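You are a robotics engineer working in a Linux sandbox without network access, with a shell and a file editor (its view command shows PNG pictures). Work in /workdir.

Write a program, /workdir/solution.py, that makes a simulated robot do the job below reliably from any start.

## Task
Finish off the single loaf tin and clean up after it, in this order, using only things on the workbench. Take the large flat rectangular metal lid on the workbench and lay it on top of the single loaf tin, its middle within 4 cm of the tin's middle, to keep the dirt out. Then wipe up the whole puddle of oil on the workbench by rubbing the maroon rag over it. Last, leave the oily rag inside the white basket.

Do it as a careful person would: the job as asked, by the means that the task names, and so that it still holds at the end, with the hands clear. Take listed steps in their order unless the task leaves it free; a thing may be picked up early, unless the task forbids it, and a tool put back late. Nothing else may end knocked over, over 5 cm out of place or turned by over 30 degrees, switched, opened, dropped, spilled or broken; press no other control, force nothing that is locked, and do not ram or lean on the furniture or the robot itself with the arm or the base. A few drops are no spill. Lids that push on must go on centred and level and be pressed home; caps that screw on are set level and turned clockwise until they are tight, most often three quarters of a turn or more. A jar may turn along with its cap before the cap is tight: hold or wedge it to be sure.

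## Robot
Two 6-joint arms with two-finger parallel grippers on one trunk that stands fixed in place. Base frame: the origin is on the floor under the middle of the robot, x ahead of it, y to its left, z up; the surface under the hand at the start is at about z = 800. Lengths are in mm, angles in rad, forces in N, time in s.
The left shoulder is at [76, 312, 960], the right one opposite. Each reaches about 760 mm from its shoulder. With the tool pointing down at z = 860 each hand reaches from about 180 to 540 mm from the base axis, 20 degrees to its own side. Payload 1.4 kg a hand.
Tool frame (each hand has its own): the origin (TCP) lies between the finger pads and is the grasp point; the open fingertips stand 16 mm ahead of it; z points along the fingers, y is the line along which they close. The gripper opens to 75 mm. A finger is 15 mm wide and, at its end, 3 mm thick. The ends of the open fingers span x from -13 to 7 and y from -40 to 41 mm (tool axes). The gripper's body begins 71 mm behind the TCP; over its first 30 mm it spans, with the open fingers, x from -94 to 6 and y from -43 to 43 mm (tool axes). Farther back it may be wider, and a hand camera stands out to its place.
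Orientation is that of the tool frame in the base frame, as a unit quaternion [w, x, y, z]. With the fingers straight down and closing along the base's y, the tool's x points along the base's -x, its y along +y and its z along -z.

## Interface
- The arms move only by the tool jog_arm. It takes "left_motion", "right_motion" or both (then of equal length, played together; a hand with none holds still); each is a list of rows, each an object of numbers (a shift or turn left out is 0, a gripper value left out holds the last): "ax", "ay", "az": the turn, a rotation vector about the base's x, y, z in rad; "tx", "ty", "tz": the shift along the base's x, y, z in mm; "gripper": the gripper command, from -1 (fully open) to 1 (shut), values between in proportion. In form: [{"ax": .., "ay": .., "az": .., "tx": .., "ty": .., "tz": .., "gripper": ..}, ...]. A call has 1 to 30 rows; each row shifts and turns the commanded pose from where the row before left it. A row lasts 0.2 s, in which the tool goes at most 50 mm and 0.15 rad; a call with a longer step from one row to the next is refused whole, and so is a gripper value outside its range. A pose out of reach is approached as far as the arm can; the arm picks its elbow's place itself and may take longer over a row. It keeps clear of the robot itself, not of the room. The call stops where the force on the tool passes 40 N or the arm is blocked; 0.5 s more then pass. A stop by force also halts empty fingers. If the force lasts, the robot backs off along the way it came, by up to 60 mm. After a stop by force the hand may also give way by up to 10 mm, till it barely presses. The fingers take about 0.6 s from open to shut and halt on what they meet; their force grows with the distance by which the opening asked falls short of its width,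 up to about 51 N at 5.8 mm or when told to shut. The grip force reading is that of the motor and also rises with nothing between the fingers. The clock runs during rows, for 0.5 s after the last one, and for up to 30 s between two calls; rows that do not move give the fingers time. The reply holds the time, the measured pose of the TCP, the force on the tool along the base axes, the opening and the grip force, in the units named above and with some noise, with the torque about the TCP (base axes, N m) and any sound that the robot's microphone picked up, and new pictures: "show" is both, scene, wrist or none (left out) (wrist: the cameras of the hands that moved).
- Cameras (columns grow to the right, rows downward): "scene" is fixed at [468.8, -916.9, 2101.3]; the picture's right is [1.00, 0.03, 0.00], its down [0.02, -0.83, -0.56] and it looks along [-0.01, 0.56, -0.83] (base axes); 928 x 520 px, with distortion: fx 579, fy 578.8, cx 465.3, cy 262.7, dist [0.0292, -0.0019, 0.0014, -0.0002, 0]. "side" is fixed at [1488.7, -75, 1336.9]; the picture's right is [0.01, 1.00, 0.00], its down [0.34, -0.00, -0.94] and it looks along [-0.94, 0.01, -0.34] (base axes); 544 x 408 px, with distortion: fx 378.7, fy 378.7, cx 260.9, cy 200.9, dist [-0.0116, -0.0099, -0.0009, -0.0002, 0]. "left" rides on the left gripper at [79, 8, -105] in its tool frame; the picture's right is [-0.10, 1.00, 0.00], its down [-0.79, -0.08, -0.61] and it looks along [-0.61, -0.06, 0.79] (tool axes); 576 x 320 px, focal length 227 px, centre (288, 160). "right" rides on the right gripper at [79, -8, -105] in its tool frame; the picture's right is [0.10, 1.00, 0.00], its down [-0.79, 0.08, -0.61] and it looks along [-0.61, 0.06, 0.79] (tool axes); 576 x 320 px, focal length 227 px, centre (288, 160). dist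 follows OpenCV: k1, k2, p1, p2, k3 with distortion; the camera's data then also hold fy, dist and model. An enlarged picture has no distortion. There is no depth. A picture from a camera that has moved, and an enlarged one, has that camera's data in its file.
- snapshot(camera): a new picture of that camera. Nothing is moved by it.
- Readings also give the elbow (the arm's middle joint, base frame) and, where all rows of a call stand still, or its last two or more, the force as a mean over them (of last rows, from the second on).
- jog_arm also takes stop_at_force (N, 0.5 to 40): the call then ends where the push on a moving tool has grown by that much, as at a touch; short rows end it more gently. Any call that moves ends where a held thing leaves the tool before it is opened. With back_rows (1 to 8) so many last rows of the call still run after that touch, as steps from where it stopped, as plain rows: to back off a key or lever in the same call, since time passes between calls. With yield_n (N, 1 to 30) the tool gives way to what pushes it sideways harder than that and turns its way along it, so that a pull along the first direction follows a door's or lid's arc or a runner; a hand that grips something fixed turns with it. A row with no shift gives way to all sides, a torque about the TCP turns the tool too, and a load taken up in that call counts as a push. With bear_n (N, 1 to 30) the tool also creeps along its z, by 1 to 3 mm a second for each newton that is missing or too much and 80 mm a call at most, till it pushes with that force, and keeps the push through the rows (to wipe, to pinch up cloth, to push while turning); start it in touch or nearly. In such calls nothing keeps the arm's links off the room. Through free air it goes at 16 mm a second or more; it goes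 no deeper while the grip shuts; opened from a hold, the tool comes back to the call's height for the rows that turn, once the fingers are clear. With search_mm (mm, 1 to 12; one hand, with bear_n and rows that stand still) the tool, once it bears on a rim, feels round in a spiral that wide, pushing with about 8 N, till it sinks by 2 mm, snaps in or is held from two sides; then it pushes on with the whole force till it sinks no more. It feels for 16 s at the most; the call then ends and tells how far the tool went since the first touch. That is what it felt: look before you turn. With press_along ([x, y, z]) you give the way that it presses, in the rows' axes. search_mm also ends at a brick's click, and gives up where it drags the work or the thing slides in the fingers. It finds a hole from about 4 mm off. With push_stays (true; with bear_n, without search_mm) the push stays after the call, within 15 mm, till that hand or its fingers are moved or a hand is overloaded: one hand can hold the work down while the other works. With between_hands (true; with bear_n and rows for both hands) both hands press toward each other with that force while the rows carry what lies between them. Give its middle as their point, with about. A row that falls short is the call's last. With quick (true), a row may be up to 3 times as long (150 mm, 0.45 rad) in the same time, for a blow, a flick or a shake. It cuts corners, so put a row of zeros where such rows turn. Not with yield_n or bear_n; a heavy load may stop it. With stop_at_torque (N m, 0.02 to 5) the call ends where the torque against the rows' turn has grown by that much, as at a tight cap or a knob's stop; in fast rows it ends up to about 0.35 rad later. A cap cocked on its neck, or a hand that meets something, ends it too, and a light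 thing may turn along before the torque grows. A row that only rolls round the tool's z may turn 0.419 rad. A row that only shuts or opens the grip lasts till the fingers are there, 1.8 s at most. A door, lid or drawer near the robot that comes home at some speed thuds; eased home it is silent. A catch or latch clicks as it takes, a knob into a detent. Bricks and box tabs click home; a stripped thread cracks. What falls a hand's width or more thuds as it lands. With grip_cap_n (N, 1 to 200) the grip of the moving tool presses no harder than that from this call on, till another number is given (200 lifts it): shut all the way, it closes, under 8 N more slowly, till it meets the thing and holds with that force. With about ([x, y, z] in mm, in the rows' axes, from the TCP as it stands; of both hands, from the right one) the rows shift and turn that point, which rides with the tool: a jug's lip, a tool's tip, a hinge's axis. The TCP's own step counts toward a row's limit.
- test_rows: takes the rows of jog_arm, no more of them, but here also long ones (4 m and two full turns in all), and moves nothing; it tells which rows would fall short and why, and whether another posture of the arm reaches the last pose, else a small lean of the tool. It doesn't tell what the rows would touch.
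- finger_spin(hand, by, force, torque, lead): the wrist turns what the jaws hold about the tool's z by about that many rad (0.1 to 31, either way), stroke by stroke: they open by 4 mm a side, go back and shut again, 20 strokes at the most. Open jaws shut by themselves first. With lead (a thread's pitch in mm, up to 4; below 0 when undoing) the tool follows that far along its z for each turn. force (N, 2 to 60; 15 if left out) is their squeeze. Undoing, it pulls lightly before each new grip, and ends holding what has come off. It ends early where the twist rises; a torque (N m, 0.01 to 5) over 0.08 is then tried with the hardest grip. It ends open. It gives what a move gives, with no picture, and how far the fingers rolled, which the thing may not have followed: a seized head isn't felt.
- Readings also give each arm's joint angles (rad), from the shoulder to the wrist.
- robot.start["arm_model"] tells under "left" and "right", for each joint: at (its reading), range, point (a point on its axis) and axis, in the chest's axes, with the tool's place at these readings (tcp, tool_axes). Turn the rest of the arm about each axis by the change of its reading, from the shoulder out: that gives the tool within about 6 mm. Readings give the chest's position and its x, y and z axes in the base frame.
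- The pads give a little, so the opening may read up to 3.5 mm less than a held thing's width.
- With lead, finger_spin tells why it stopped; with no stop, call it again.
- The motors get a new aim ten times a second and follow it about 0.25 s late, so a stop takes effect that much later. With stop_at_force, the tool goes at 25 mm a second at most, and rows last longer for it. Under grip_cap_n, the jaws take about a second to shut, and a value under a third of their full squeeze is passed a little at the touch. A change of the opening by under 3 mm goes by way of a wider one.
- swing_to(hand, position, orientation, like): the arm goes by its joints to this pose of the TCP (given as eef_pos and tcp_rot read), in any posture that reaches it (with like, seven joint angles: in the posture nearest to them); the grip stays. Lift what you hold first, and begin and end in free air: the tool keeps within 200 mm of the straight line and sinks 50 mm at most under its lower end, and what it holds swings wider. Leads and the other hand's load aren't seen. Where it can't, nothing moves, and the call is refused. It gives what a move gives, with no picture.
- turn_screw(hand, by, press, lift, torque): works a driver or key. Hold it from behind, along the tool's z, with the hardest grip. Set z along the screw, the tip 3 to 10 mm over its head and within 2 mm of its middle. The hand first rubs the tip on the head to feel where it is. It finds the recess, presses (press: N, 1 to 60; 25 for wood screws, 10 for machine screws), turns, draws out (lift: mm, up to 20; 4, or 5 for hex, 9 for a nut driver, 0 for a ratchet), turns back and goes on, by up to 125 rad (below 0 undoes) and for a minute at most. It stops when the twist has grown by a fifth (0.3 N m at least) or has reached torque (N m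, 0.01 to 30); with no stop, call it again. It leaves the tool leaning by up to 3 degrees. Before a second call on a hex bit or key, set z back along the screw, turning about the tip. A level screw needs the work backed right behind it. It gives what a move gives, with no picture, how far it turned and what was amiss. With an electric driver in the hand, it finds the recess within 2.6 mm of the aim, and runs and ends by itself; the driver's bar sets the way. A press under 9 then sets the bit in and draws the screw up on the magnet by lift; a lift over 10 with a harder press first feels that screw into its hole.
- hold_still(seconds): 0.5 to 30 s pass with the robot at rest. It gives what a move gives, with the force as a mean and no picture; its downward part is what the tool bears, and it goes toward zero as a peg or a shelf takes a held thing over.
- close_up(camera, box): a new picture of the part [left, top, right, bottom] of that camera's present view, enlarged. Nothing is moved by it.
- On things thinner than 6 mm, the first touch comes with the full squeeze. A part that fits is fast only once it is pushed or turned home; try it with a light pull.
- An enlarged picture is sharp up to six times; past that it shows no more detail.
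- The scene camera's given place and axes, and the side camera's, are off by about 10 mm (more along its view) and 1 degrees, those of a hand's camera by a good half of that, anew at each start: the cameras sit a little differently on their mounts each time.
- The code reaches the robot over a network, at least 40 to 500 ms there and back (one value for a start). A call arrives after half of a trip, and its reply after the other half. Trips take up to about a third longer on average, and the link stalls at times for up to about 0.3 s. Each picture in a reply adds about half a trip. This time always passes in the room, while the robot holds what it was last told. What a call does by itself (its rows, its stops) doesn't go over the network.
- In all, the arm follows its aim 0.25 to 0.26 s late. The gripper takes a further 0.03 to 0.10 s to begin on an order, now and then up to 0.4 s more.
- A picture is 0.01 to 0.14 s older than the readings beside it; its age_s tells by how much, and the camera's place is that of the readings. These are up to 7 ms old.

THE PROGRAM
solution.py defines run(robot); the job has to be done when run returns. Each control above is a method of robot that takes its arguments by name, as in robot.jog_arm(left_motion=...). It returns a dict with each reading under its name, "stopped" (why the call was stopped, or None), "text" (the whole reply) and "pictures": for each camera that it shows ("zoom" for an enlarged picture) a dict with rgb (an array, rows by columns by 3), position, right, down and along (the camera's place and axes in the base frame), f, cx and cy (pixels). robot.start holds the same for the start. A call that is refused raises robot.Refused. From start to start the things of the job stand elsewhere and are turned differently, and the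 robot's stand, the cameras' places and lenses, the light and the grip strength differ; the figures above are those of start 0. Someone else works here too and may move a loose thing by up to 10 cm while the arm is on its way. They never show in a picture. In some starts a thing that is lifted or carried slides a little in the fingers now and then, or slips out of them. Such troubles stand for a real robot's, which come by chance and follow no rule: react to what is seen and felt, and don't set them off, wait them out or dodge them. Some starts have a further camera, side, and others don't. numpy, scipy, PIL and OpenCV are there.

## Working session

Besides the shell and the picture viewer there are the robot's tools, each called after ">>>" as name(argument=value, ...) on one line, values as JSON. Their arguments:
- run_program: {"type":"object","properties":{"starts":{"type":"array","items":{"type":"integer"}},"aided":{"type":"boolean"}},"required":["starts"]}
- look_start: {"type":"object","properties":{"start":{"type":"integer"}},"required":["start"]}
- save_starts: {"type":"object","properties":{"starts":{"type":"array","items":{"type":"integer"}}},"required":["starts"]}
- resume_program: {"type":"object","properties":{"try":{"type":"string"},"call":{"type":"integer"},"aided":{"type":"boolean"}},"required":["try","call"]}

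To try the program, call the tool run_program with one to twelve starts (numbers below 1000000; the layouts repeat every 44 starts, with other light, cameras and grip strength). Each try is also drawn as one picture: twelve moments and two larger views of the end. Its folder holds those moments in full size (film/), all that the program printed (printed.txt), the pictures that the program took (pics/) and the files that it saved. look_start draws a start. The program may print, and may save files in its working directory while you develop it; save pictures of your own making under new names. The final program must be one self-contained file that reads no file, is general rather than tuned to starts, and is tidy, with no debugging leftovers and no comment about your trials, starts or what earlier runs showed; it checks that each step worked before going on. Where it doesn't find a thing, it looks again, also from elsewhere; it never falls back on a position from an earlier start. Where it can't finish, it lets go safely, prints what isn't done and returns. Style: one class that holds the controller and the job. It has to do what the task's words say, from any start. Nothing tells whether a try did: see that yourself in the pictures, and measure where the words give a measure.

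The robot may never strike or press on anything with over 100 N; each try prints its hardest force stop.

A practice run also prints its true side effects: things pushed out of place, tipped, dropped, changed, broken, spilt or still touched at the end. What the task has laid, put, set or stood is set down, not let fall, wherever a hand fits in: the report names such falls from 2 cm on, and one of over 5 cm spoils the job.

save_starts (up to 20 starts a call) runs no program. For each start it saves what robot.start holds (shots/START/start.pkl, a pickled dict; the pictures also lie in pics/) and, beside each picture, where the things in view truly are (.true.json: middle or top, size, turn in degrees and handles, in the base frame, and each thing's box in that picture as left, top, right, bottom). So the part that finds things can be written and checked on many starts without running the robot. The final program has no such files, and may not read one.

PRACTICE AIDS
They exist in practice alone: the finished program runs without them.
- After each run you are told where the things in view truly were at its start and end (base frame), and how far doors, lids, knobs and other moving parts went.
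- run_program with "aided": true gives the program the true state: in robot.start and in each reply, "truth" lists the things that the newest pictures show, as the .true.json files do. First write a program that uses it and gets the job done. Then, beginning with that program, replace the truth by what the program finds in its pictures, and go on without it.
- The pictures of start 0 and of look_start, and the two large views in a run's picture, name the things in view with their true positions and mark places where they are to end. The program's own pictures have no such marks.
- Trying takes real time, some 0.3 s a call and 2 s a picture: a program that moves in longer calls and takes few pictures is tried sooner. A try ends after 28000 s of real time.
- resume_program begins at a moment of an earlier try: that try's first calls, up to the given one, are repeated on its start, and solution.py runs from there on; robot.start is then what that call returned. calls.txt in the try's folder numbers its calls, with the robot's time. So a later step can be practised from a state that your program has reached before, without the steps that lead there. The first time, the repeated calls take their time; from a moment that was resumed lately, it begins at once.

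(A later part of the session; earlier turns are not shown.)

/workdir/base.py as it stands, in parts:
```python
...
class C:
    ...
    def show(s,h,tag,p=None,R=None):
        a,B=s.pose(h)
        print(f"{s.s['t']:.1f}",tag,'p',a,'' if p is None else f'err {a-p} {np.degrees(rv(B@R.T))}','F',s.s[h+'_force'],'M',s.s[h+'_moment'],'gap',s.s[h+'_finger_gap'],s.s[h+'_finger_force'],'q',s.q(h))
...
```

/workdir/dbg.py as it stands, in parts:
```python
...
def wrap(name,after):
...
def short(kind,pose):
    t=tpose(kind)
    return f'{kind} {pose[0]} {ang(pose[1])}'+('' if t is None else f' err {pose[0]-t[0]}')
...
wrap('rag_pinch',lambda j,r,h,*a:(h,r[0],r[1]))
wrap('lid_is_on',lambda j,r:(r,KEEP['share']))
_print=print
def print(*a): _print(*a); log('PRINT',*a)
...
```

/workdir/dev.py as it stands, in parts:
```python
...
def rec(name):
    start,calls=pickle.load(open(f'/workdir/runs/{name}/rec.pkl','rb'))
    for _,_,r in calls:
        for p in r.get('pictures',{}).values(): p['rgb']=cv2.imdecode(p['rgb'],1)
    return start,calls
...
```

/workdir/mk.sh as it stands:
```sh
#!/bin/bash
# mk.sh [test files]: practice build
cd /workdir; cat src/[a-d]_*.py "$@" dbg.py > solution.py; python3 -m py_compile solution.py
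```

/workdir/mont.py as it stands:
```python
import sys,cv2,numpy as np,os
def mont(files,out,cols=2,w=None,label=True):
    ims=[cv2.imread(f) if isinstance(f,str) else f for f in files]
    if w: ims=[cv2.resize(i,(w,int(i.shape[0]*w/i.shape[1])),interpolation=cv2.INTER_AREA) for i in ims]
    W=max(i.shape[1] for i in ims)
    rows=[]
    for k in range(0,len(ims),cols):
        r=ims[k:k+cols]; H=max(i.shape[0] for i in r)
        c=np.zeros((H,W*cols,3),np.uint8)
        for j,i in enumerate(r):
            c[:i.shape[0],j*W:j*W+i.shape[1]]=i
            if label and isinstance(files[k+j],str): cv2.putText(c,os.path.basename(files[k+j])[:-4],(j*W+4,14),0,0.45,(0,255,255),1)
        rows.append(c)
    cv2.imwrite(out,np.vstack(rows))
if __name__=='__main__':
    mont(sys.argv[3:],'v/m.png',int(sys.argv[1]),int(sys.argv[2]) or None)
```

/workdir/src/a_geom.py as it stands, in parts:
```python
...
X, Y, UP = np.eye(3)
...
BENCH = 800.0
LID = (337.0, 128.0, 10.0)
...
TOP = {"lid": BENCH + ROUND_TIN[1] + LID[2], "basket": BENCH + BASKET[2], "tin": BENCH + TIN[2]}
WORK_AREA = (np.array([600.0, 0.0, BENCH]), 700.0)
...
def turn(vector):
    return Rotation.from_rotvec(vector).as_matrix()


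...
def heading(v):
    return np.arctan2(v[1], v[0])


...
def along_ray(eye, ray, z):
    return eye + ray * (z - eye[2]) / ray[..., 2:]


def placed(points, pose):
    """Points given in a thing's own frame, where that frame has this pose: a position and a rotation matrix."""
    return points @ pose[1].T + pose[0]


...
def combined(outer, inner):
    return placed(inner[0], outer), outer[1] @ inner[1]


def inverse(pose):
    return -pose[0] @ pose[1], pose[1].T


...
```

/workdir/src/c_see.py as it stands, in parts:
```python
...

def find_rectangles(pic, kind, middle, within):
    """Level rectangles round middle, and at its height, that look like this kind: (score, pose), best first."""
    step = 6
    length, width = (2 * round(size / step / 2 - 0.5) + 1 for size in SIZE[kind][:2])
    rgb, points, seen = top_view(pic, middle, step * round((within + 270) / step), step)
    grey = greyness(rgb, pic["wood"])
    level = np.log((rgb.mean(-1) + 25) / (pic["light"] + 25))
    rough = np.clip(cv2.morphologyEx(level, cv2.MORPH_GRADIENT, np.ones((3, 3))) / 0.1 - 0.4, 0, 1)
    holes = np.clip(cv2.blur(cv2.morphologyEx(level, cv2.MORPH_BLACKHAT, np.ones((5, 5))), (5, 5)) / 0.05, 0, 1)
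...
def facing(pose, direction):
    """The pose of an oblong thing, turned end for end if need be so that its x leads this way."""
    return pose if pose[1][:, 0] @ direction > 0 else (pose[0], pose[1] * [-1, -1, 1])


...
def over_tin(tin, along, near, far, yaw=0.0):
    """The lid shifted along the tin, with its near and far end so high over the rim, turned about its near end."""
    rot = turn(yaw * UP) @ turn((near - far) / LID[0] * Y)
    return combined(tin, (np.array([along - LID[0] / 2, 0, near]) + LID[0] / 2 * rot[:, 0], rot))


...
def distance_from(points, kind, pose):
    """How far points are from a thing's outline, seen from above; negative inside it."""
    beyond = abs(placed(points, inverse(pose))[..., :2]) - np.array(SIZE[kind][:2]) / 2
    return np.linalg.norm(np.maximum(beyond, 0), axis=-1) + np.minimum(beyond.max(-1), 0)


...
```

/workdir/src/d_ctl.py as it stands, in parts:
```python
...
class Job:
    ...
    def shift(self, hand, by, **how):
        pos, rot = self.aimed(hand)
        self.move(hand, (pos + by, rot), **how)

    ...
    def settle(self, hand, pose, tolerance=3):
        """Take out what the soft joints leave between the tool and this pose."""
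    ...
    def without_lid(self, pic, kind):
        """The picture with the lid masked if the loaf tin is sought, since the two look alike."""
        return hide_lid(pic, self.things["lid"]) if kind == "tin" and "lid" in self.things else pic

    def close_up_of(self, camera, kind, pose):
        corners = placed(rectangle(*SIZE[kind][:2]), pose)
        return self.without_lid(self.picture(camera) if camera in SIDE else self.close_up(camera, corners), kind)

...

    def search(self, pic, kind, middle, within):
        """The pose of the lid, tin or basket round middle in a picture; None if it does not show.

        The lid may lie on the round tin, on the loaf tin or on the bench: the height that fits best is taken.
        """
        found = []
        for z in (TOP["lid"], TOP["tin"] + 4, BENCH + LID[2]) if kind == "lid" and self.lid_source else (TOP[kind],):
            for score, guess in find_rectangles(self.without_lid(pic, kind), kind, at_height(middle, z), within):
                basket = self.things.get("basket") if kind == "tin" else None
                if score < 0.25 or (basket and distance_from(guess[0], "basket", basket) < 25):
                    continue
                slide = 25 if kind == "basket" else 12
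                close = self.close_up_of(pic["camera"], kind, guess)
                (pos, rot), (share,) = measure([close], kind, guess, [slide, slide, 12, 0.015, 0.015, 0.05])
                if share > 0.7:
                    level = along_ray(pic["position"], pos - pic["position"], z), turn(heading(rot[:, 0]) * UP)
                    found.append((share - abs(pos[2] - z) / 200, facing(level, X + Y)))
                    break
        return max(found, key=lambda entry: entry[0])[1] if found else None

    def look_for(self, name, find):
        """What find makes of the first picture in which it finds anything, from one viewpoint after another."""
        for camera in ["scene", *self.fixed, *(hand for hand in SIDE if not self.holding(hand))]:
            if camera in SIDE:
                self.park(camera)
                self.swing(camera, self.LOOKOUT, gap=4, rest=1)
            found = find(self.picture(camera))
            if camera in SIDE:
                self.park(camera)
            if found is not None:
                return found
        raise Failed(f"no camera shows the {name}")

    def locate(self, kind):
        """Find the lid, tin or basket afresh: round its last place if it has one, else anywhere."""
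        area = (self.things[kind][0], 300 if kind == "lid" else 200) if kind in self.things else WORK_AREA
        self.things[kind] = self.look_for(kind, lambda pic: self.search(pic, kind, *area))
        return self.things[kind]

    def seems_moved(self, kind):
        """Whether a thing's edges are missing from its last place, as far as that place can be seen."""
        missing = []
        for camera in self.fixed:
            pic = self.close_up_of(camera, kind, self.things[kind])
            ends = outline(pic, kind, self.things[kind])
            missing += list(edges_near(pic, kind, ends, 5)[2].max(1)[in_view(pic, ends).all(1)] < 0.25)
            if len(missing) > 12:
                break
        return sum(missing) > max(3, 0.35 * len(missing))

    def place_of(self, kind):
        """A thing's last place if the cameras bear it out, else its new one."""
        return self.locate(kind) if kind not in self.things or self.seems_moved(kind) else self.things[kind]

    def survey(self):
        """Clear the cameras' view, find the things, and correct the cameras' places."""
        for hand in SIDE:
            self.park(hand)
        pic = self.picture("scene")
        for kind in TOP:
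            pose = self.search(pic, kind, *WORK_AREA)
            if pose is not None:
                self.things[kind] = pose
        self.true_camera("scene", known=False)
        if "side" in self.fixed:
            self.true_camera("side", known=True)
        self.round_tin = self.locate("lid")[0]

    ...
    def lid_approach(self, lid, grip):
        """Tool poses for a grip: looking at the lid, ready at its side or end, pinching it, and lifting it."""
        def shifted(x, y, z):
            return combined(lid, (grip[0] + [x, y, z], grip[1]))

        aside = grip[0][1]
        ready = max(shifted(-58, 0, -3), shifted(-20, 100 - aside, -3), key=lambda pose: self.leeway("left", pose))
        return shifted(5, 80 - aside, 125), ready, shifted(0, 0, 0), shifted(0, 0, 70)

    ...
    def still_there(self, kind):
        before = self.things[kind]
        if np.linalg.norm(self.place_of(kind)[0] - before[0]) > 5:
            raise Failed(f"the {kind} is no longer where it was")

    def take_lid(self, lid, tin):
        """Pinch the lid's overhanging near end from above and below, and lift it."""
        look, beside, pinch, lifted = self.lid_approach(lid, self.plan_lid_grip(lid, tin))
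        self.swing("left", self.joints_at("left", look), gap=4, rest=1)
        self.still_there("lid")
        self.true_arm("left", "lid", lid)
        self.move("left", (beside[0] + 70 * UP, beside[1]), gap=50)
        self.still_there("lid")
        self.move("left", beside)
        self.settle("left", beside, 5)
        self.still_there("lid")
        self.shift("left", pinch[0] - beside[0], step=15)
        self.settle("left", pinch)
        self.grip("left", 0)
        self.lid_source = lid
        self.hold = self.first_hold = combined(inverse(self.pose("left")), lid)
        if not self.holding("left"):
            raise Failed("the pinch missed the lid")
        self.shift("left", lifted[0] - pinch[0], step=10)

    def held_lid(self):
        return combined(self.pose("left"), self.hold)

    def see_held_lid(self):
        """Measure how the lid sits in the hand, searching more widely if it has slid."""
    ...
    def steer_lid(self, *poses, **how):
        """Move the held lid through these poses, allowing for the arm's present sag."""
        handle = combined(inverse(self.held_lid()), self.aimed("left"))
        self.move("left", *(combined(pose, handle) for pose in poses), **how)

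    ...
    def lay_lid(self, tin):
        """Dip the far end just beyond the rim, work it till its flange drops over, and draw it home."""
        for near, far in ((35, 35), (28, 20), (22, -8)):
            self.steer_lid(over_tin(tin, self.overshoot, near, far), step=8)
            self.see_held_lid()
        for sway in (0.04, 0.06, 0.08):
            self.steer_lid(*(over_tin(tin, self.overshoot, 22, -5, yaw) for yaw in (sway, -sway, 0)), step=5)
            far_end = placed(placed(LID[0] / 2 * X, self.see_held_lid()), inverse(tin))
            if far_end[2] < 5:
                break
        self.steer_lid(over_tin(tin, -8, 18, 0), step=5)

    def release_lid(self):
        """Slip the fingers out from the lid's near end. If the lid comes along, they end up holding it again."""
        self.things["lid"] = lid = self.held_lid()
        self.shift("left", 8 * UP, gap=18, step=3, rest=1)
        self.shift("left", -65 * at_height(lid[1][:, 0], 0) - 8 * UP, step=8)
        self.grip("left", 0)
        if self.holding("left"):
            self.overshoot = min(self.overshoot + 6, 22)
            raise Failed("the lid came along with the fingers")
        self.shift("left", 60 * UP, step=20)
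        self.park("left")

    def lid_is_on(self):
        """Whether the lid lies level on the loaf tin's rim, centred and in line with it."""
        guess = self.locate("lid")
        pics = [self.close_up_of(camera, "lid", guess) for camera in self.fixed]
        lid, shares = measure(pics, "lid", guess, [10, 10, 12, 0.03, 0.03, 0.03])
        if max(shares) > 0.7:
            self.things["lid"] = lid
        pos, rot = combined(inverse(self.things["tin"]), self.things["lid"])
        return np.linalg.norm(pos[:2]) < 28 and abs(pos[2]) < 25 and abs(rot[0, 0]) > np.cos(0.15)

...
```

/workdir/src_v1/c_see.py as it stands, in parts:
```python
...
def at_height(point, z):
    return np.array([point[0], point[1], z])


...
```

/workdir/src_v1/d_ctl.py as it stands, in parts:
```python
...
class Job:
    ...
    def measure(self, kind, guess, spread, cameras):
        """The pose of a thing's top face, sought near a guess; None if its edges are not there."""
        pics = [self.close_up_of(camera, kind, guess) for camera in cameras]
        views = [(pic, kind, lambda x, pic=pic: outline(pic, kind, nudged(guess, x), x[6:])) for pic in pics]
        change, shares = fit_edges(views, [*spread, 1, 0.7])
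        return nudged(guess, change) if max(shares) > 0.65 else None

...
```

View /workdir/v/m.png

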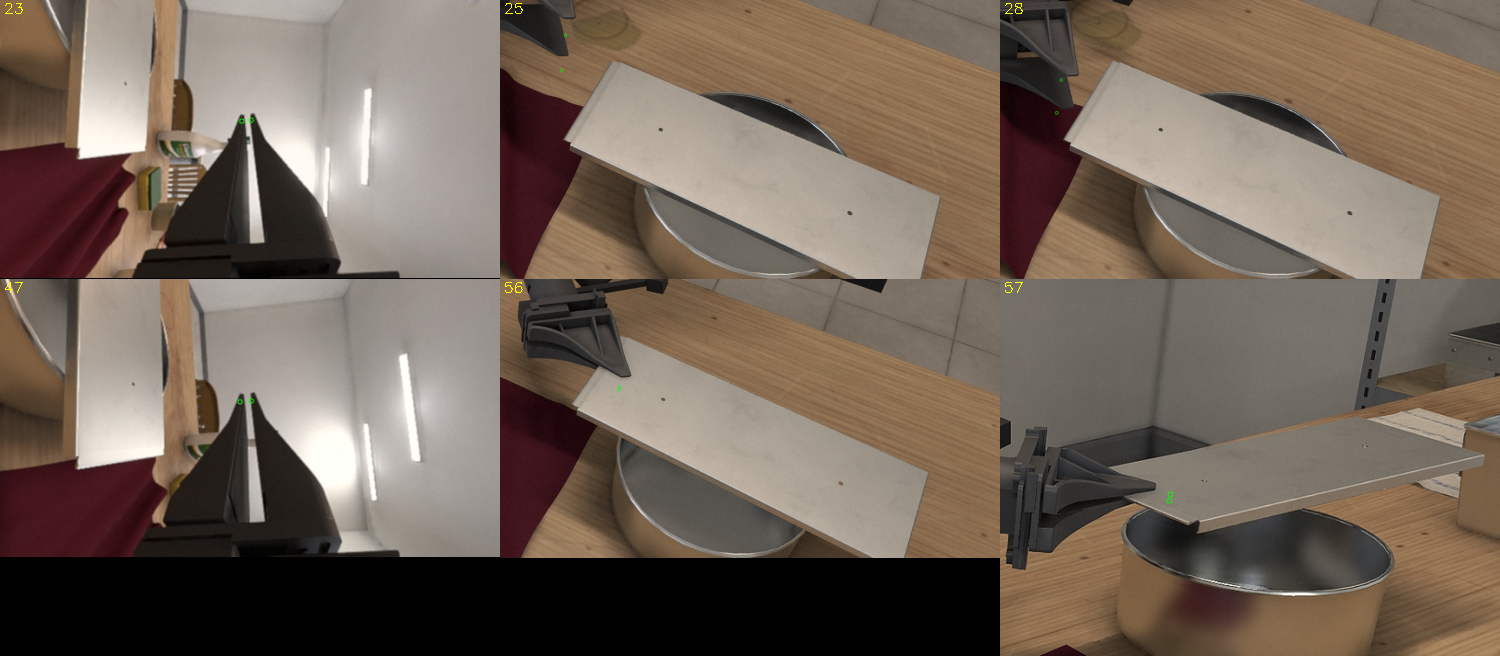

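```bash
cd /workdir && cat > x.py <<'E'
from dev import *
for d in sorted(glob.glob('runs/01[679]_*')):
    s,C=pickle.load(open(d+'/rec.pkl','rb')); cmd=np.array(s['left_eef_pos']); o=[]; 
    for n,kw,r in C:
        if 'left_motion' in kw:
            dl=np.sum([[w['tx'],w['ty'],w['tz']] for w in kw['left_motion']],0); cmd=cmd+dl
            if r['left_finger_gap']<3: break
            if 45<r['left_finger_gap']<55 and cmd[2]<930: o.append(('IN%s '%('x' if abs(dl[0])>30 else 'y') if np.linalg.norm(dl[:2])>40 and abs(dl[2])<20 else '')+'%.0f(%+.0f)'%(r['left_eef_pos'][2],r['left_eef_pos'][2]-cmd[2]))
    print(d[5:],*o)
E
python3 x.py
```

```text
016_start10 895(+5) 890(+5) INy 879(-9) 891(-8)
016_start3 887(+5) INy 877(-7) 882(-8)
016_start4 888(+5) INy 878(-8) 880(-12) 886(-11)
016_start5 889(+4) INx 894(+6) 891(+8) 888(+8)
016_start6 897(+4) INy 890(-7) 895(-6)
016_start7 889(+4) 885(+4) INy 876(-7) 883(-9) 886(-10)
016_start8 889(+3) INx 896(+6) 891(+7)
016_start9 878(+4) INx 874(-1) 879(+3) 874(+2)
017_start11 894(+6) 890(+7) INy 878(-8) 887(-9) 890(-9)
017_start12
017_start16 889(+4) INy 882(-5) 887(-5)
017_start18 888(+5) 884(+5) INy 875(-7) 882(-9) 886(-8)
017_start21 895(+5) INy 885(-9) 894(-7)
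017_start22 890(+5) 887(+5) INy 882(-4) 887(-4)
017_start24 891(+6) 885(+4) INy 877(-8) 886(-8) 889(-8)
017_start26 893(+5) 887(+3) INy 881(-5) 886(-9) 889(-10)
017_start27 888(+5) 886(+6) INy 874(-8) 884(-8) 885(-9)
017_start28 890(+4) INy 881(-8) 888(-7)
017_start31
017_start32 901(+6) 893(+4) INy 883(-9) 894(-9) 896(-10)
019_start12 899(+5) INx 906(+6) 901(+6)
019_start26 894(+6) 888(+5) INy 880(-6) 888(-8) 889(-10) 893(-9)
019_start27 882(+10) 874(+11) INy 861(-4) 861(-13) 870(-13) 873(-12)
019_start28 890(+4) INy 883(-7) 886(-8)
019_start31 896(+5) 892(+5) INx 898(+7) 896(+7)
019_start5 889(+4) INx 895(+6) 890(+7)
```

```bash
cd /workdir && python3 - <<'E'
p='src/d_ctl.py'; s=open(p).read()
s=s.replace("ready = max(shifted(-58, 0, -3), shifted(-20, 100 - aside, -3), key","ready = max(shifted(-58, 0, 4), shifted(-20, 100 - aside, -7), key")
s=s.replace('''beside[1]), gap=50)''','''beside[1]), gap=64)''')
s=s.replace('''        self.settle("left", beside, 5)
        self.still_there("lid")
        self.shift("left", pinch[0] - beside[0], step=15)
''','''        self.still_there("lid")
        self.shift("left", at_height(pinch[0] - beside[0], 0), step=15)
''')
a=s.index('    def search('); b=s.index('    def look_for(')
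s=s[:a]+'''    def search(self, pic, kind, middle, within):
        """The lid, tin or basket round middle, and level at its height, in a picture; None if it does not show."""
        basket = self.things.get("basket") if kind == "tin" else None
        for score, guess in find_rectangles(self.without_lid(pic, kind), kind, middle, within):
            if score < 0.25 or (basket and distance_from(guess[0], "basket", basket) < 25):
                continue
            slide = 25 if kind == "basket" else 12
            close = self.close_up_of(pic["camera"], kind, guess)
            (pos, rot), (share,) = measure([close], kind, guess, [slide, slide, 12, 0.015, 0.015, 0.05])
            if share > 0.7:
                pos = along_ray(pic["position"], pos - pic["position"], middle[2])
                return facing((pos, turn(heading(rot[:, 0]) * UP)), X + Y)
        return None

'''+s[b:]
a=s.index('    def locate('); b=s.index('    def seems_moved(')
s=s[:a]+'''    def locate(self, kind):
        """Find the lid, tin or basket afresh: round its last place if it has one, else anywhere."""
        area = (self.things[kind][0], 200) if kind in self.things else anywhere(kind)
        self.things[kind] = self.look_for(kind, lambda pic: self.search(pic, kind, *area))
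        return self.things[kind]

    def locate_lid_at_any_height(self):
        """Find the lid once it has been in the hand: on the loaf tin, on the round tin or on the bench."""
        def find(pic):
            best, best_shares = None, [0]
            for z in (TOP["tin"] + 4, TOP["lid"], BENCH + LID[2]):
                guess = self.search(pic, "lid", at_height(self.things["lid"][0], z), 300)
                if guess is None:
                    continue
                pics = [self.close_up_of(camera, "lid", guess) for camera in {pic["camera"]: pic, **self.fixed}]
                lid, shares = measure(pics, "lid", guess, [8, 8, 8, 0.03, 0.03, 0.03])
                if max(shares) > 0.75 and sum(shares) > sum(best_shares) + 0.15:
                    best, best_shares = lid, shares
                if np.mean(best_shares) > 0.85:
                    break
            return best

        self.things["lid"] = self.look_for("lid", find)
        return self.things["lid"]

'''+s[b:]
s=s.replace("pose = self.search(pic, kind, *WORK_AREA)","pose = self.search(pic, kind, *anywhere(kind))")
a=s.index('        guess = self.locate("lid")\n'); b=s.index('        return np.linalg.norm(pos[:2]) < 28')
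s=s[:a]+'''        pos, rot = combined(inverse(self.things["tin"]), self.locate_lid_at_any_height())
'''+s[b:]
a=s.index('        for sway in (0.04'); b=s.index('    def release_lid(')
s=s[:a]+'''        for sway in (0.04, 0.06, 0.08):
            near = max(heights()[0] - 1, 22)
            self.steer_lid(*(over_tin(tin, self.overshoot, near, -5, yaw) for yaw in (sway, -sway, 0)), step=5)
            self.see_held_lid()
            if heights()[1] < 5:
                break
        self.steer_lid(over_tin(tin, -8, max(heights()[0] - 4, 18), 0), step=5)

'''+s[b:]
s=s.replace('''and draw it home."""
''','''and draw it home."""
        def heights():
            return placed(np.array([-X, X]) * LID[0] / 2, self.held_lid())[:, 2] - tin[0][2]

''')
open(p,'w').write(s)
p='src/c_see.py'; s=open(p).read()
s=s.replace('''def find_rectangles(''','''def anywhere(kind):
    return at_height(WORK_AREA[0], TOP[kind]), WORK_AREA[1]


def find_rectangles(''')
open(p,'w').write(s)
p='dbg.py'; s=open(p).read()
s=s.replace("wrap('lid_is_on',lambda j,r:(r,KEEP['share']))","wrap('lid_is_on',lambda j,r:(r,short('lid',j.things['lid']),KEEP['share']))")
open(p,'w').write(s)
E
./mk.sh; python3 -c "
print([n+44*k for n,k in zip([13,14,17,20,23,25,29,30,0,1,2],[101,202,303,404,1505,2606,3707,4808,5909,11010,20111])])"
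```

```text
[4457, 8902, 13349, 17796, 66243, 114689, 163137, 211582, 259996, 484441, 884886]
```

```bash
cd /workdir && ls && wc -l src/*.py && cat src/a_geom.py src/b_cam.py
```

```text
__pycache__
arm.py
base.py
calls.py
dbg.py
dev.py
ev.py
held.py
k3.py
k4.py
kin.py
kin2.py
lg.sh
lidpath.py
mk.sh
mont.py
oil.py
ov.py
pics
replay.py
runs
shots
sm.sh
solution.py
sp.py
src
src_v1
start0
t1.py
t2.py
t3.py
t4.py
t5.py
t6.py
t7.py
v
x.py
x2.py
  119 src/a_geom.py
  182 src/b_cam.py
  202 src/c_see.py
  676 src/d_ctl.py
 1179 total
"""Lay the lid on the loaf tin, wipe up the oil with the rag, and leave the rag in the basket."""
import cv2
import numpy as np
from scipy.spatial import cKDTree
from scipy.spatial.transform import Rotation

X, Y, UP = np.eye(3)

# Sizes of the things, in mm. A thing's own x runs along its length.
BENCH = 800.0
LID = (337.0, 128.0, 10.0)
TIN = (318.0, 120.0, 110.0)
BASKET = (361.0, 341.0, 100.0)
ROUND_TIN = (105.0, 80.0)  # radius and height of the tin that the lid starts on
RAG_HEIGHT = 10.0
WOOD_MARK = 60  # mm^2: an oil-coloured speck up to this size that no rubbing removes is a mark in the wood
SIZE = {"lid": LID, "tin": TIN, "basket": BASKET}
TOP = {"lid": BENCH + ROUND_TIN[1] + LID[2], "basket": BENCH + BASKET[2], "tin": BENCH + TIN[2]}
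WORK_AREA = (np.array([600.0, 0.0, BENCH]), 700.0)

# The robot: the beam that carries the arms, and the arms' links and joint ranges.
BEAM = np.array([[-80.0, -433.0, 794.5], [162.0, 433.0, 857.5]])
SIDE = {"left": 1, "right": -1}
UPPER_ARM, FOREARM, FOREARM_BEND, WRIST, HAND, HAND_OFFSET = 264.0, 252.2, 0.24, 74.0, 166.3, 44.1
HAND_CAMERA = np.array([79.0, 0.0, -105.0])
PINCH_REACH, TOUCH_REACH = 645.0, 735.0
LIMITS = np.array([[-2.55, 2.99], [-1.5, 2.03], [0.24, 3.02], [-1.51, 1.51], [0.08, 3.06], [-2.03, 2.03]])


# ---------------------------------------------------------------- geometry

def unit(v):
    return v / np.maximum(np.linalg.norm(v, axis=-1, keepdims=True), 1e-9)


def turn(vector):
    return Rotation.from_rotvec(vector).as_matrix()


def turn_vector(rot):
    return Rotation.from_matrix(rot).as_rotvec()


def heading(v):
    return np.arctan2(v[1], v[0])


def at_height(point, z):
    return np.array([point[0], point[1], z])


def along_ray(eye, ray, z):
    return eye + ray * (z - eye[2]) / ray[..., 2:]


def placed(points, pose):
    """Points given in a thing's own frame, where that frame has this pose: a position and a rotation matrix."""
    return points @ pose[1].T + pose[0]


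def nudged(pose, change):
    return pose[0] + change[:3], turn(change[3:6]) @ pose[1]


def combined(outer, inner):
    return placed(inner[0], outer), outer[1] @ inner[1]


def inverse(pose):
    return -pose[0] @ pose[1], pose[1].T


def arm_base(hand):
    return np.array([60.0, 300.0 * SIDE[hand], 960.0])


def arm_points(hand, q):
    """Shoulder, elbow, the two wrist joints and the TCP, and the tool's axes, at joint angles q."""
    out, across, _ = turn(-SIDE[hand] * q[0] * UP).T

    def along(angle):
        return np.sin(angle) * out + np.cos(angle) * UP

    pitch, yaw = q[1:4].sum(), SIDE[hand] * (q[4] - np.pi / 2)
    z = np.cos(yaw) * along(pitch) + np.sin(yaw) * across
    x = turn(-SIDE[hand] * q[5] * z) @ along(pitch + np.pi / 2)
    links = [arm_base(hand) + 20 * out, UPPER_ARM * along(q[1]), FOREARM * along(q[1] + q[2] - FOREARM_BEND),
             WRIST * along(pitch), HAND * z + HAND_OFFSET * x]
    return np.cumsum(links, axis=0), np.column_stack([x, np.cross(z, x), z])


def tool_pose(hand, q):
    points, rot = arm_points(hand, np.asarray(q, float))
    return points[-1], rot


def joints_for(hand, pos, rot):
    """Joint angles for a tool pose; if it is too far away, the arm stretches toward it."""
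    wrist = pos - HAND * rot[:, 2] - HAND_OFFSET * rot[:, 0] - arm_base(hand)
    swing = heading(wrist)
    out, across = np.array([[np.cos(swing), np.sin(swing), 0], [-np.sin(swing), np.cos(swing), 0]])
    z = rot[:, 2]
    pitch = np.arctan2(z @ out, z[2]) % (2 * np.pi)
    yaw = np.arcsin(np.clip(z @ across, -1, 1))
    far, high = wrist @ out - 20 - WRIST * np.sin(pitch), wrist[2] - WRIST * np.cos(pitch)
    cosine = (far ** 2 + high ** 2 - UPPER_ARM ** 2 - FOREARM ** 2) / (2 * UPPER_ARM * FOREARM)
    bend = np.arccos(np.clip(cosine, -1, 0.985))
    shoulder = np.arctan2(far, high) - np.arctan2(FOREARM * np.sin(bend), UPPER_ARM + FOREARM * np.cos(bend))
    elbow = bend + FOREARM_BEND
    unrolled = np.cos(pitch) * out - np.sin(pitch) * UP
    roll = np.arctan2(-unrolled @ rot[:, 1], unrolled @ rot[:, 0])
    side = SIDE[hand]
    return np.array([-side * swing, shoulder, elbow, pitch - shoulder - elbow, np.pi / 2 + side * yaw, -side * roll])


def to_limits(q):
    return np.minimum(q - LIMITS[:, 0], LIMITS[:, 1] - q)


# ---------------------------------------------------------------- cameras

def camera_axes(pic):
    return np.array([pic["right"], pic["down"], pic["along"]])


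def corrected(pic, fix):
    """The picture with its camera shifted by fix[:3] and turned by fix[3:]."""
    right, down, along = camera_axes(pic) @ turn(fix[3:]).T
    return dict(pic, position=pic["position"] + fix[:3], right=right, down=down, along=along)


def project(pic, points):
    seen = (np.asarray(points, float) - pic["position"]) @ camera_axes(pic).T
    x, y = np.moveaxis(np.clip(seen[..., :2] / np.maximum(seen[..., 2:], 1), -2.5, 2.5), -1, 0)
    k1, k2, p1, p2, k3 = pic.get("dist", np.zeros(5))
    r = np.minimum(x * x + y * y, 2)
    gain = 1 + r * (k1 + r * (k2 + r * k3))
    x, y = x * gain + 2 * p1 * x * y + p2 * (r + 2 * x * x), y * gain + p1 * (r + 2 * y * y) + 2 * p2 * x * y
    return np.stack([pic["cx"] + pic["f"] * x, pic["cy"] + pic.get("fy", pic["f"]) * y], -1)


def sample(image, pixels):
    return cv2.remap(image, pixels.astype(np.float32), None, cv2.INTER_LINEAR, borderMode=cv2.BORDER_REPLICATE)


def in_view(pic, pixels):
    """Which pixels lie in the picture and are not behind an arm."""
    rows, columns = pic["rgb"].shape[:2]
    inside = ((pixels > 1) & (pixels < (columns - 2, rows - 2))).all(-1)
    return inside & (sample(pic["hidden"], pixels) == 0) if "hidden" in pic else inside


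def top_view(pic, middle, span, step):
    """The level plane through middle seen from above: its colours, its points and which of them are seen."""
    offsets = np.arange(-span, span + 1, step)
    points = middle + offsets[None, :, None] * X + offsets[:, None, None] * Y
    pixels = project(pic, points)
    blur = 0.35 * step * pic["f"] / np.linalg.norm(middle - pic["position"])
    image = cv2.GaussianBlur(pic["rgb"].astype(np.float32), (0, 0), max(blur, 0.3))
    return sample(image, pixels), points, in_view(pic, pixels)


def tint(rgb):
    """Log ratios red to green and green to blue, which shade leaves alone."""
    return -np.diff(np.log(rgb + 8.0), axis=-1)


def greyness(rgb, wood):
    """1 for metal, white and black, 0 for wood and cloth; wood is the bench's tint."""
    return np.clip((wood.sum() - tint(rgb).sum(-1) - 0.1) / 0.12, 0, 1)


def edge_pieces(corners, length=28):
    """The sides of a polygon that runs anticlockwise seen from outside, cut into short pieces."""
    pieces = []
    for a, b in zip(corners, np.roll(corners, -1, axis=0)):
        cuts = a + np.linspace(0.04, 0.96, max(2, round(np.linalg.norm(b - a) / length)) + 1)[:, None] * (b - a)
        pieces += zip(cuts, cuts[1:])
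    return np.array(pieces)


def rectangle(length, width, z=0.0):
    return np.array([[-1, -1, 0], [1, -1, 0], [1, 1, 0], [-1, 1, 0]]) * [length / 2, width / 2, 0] + z * UP


def edges_near(pic, kind, ends, reach):
    """Beside each projected piece: its outward normal, and offsets and weights of edges that suit this kind."""
    along = unit(ends[:, 1] - ends[:, 0])
    normal = np.stack([-along[:, 1], along[:, 0]], -1)
    offsets = np.arange(-reach - 3, reach + 4)
    image = cv2.GaussianBlur(pic["rgb"].astype(np.float32), (0, 0), 0.8)
    lines = [(ends[:, 0] * (1 - t) + ends[:, 1] * t)[:, None] + offsets[:, None] * normal[:, None]
             for t in np.linspace(0.1, 0.9, 7)]
    profile = np.mean([sample(image, line) for line in lines], axis=0)
    grey = greyness(profile, pic["wood"])
    level = np.log((profile.mean(-1) + 25) / (pic["light"] + 25))
    contrast = np.hypot(np.gradient(level, axis=1), 1.5 * np.gradient(tint(profile + 17).sum(-1), axis=1))
    before, here, after = contrast[:, 2:-4], contrast[:, 3:-3], contrast[:, 4:-2]
    peak = (here > before) & (here >= after) & in_view(pic, lines[3])[:, 3:-3]
    brighter = np.clip((level[:, 1:-5] - level[:, 5:-1]) / 0.1, -1, 1)
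    if kind == "beam":
        suits = np.clip(-brighter, 0.1, 1) * np.clip(-level[:, 1:-5] / 0.4, 0.1, 1)
    else:
        suits = (0.1 + 0.9 * grey[:, 1:-5]) * (1 - (0.45 - 0.25 * brighter) * grey[:, 6:])
    weight = peak * suits * here ** 2 / (here ** 2 + 0.03 ** 2)
    offset = offsets[3:-3] + np.clip(0.5 * (after - before) / np.maximum(2 * here - before - after, 1e-9), -1, 1)
    best = np.argsort(-weight, axis=1)[:, :10]
    return normal, np.take_along_axis(offset, best, 1), np.take_along_axis(weight, best, 1)


def likely_states(slope, offset, weight):
    """Match the pieces to edges, or to none, one after another, and keep the best outcomes that differ."""
    count = slope.shape[1]
    states, covariances, scores = np.zeros((1, count)), np.eye(count)[None], np.zeros(1)
    for i, row in enumerate(slope):
        gains = covariances @ row
        variances = gains @ row + 1.2 ** 2
        misses = np.c_[np.zeros(len(states)), offset[i] - (states @ row)[:, None]]
        options = scores[:, None] + np.r_[0, weight[i] - 0.1] - 0.25 * misses ** 2 / variances[:, None]
        old, edge = np.unravel_index(np.argsort(-options, axis=None)[:1200], options.shape)
        states = states[old] + gains[old] * (misses[old, edge] / variances[old])[:, None]
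        marks = np.round(states @ slope[i::-5].T / 5)
        keep = np.sort(np.unique(marks @ np.sin(1.0 + np.arange(marks.shape[1])), return_index=True)[1])[:300]
        states, old, edge = states[keep], old[keep], edge[keep]
        learnt = gains[old] * np.sqrt((edge > 0) / variances[old])[:, None]
        covariances, scores = covariances[old] - learnt[:, None] * learnt[..., None], options[old, edge]
    return states[:30]


def fit_edges(views, spread):
    """Fit a model's free numbers, expected to be 0 give or take spread, to the edges in some pictures.

    Each view is a picture, a kind of thing, and a function that draws the thing's edge pieces in the picture.
    Returns the numbers, and for each view the share of seen pieces that lie on an edge.
    """
    spread = np.asarray(spread, float)
    count = len(spread)
    state = np.zeros(count)
    for wide in (True, False):
        slopes, offsets, weights, seen = [], [], [], []
        for pic, kind, draw in views:
            ends = draw(state * spread)
            moves = np.stack([(draw((state + 0.01 * e) * spread) - ends).mean(1) * 100 for e in np.eye(count)], -1)
            reach = int(np.clip(2.5 * np.median(np.linalg.norm(moves, axis=(1, 2))), 8, 110)) if wide else 8
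            normal, offset, weight = edges_near(pic, kind, ends, reach)
            slopes.append(np.einsum("ni,nik->nk", normal, moves))
            offsets.append(offset + (slopes[-1] @ state)[:, None])
            weights.append(weight)
            seen.append(in_view(pic, ends).all(1))
        slope, offset, weight = map(np.concatenate, (slopes, offsets, weights))

        def agreement(states, width):
            return weight * np.exp(-0.5 * ((offset - (states @ slope.T)[..., None]) / width) ** 2)

        states = np.vstack([likely_states(slope[::way], offset[::way], weight[::way]) for way in (1, -1)])
        for width in (3, 2, 1.5, 1.2, 1):
            match = agreement(states, width)
            trust = match.max(2) / (0.15 + match.max(2)) / width ** 2
            target = (match ** 2 * offset).sum(2) / ((match ** 2).sum(2) + 1e-12)
            stiffness = (slope.T * trust[:, None]) @ slope + np.eye(count)
            states = np.linalg.solve(stiffness, ((trust * target) @ slope)[..., None])[..., 0]
        state = states[np.argmax(agreement(states, 1.2).max(2).sum(1) - 0.25 * (states ** 2).sum(1))]
    found = np.split(agreement(state[None], 1.5)[0].max(1) > 0.25, np.cumsum([len(s) for s in seen])[:-1])
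    return state * spread, [(f & s).sum() / max(s.sum(), 0.4 * len(s)) for f, s in zip(found, seen)]


def box_outline(pic, low, high, length):
    """Edge pieces along the silhouette of a box that is square to the base's axes."""
    corners = np.array([[x, y, z] for x in (low[0], high[0]) for y in (low[1], high[1]) for z in (low[2], high[2])])
    seen = (corners - pic["position"]) @ camera_axes(pic).T
    hull = cv2.convexHull((seen[:, :2] / seen[:, 2:]).astype(np.float32), clockwise=True, returnPoints=False)
    return edge_pieces(corners[hull[:, 0]], length)


def top_edges(kind):
    return edge_pieces(rectangle(*SIZE[kind][:2]))


def flange_edges(pic, lid):
    """The pieces of the lid's lower edge that face a camera. The lid's near end has no flange."""
    top = top_edges("lid")
    outward = np.cross(unit(top[:, 1] - top[:, 0]), UP)
    toward_camera = unit(placed(pic["position"], inverse(lid)) - top[:, 0])
    return top[((outward * toward_camera).sum(-1) > 0.2) & (outward[:, 0] > -0.5)] - LID[2] * UP


def outline(pic, kind, pose):
    """The edge pieces of a thing's top face in a picture."""
    return project(pic, placed(top_edges(kind), pose))


def measure(pics, kind, guess, spread):
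    """The pose of a thing's top face, sought near a guess, and the share of its edges that each picture shows."""
    def view(pic, pieces):
        return pic, kind, lambda x: project(pic, placed(pieces * np.r_[1 + x[6:], 1], nudged(guess, x)))

    parts = [(pic, top_edges(kind)) for pic in pics]
    parts += [(pic, flange_edges(pic, guess)) for pic in pics if kind == "lid"]
    change, shares = fit_edges([view(*part) for part in parts if len(part[1])], [*spread, 0.003, 0.005])
    return nudged(guess, change), shares[:len(pics)]
```

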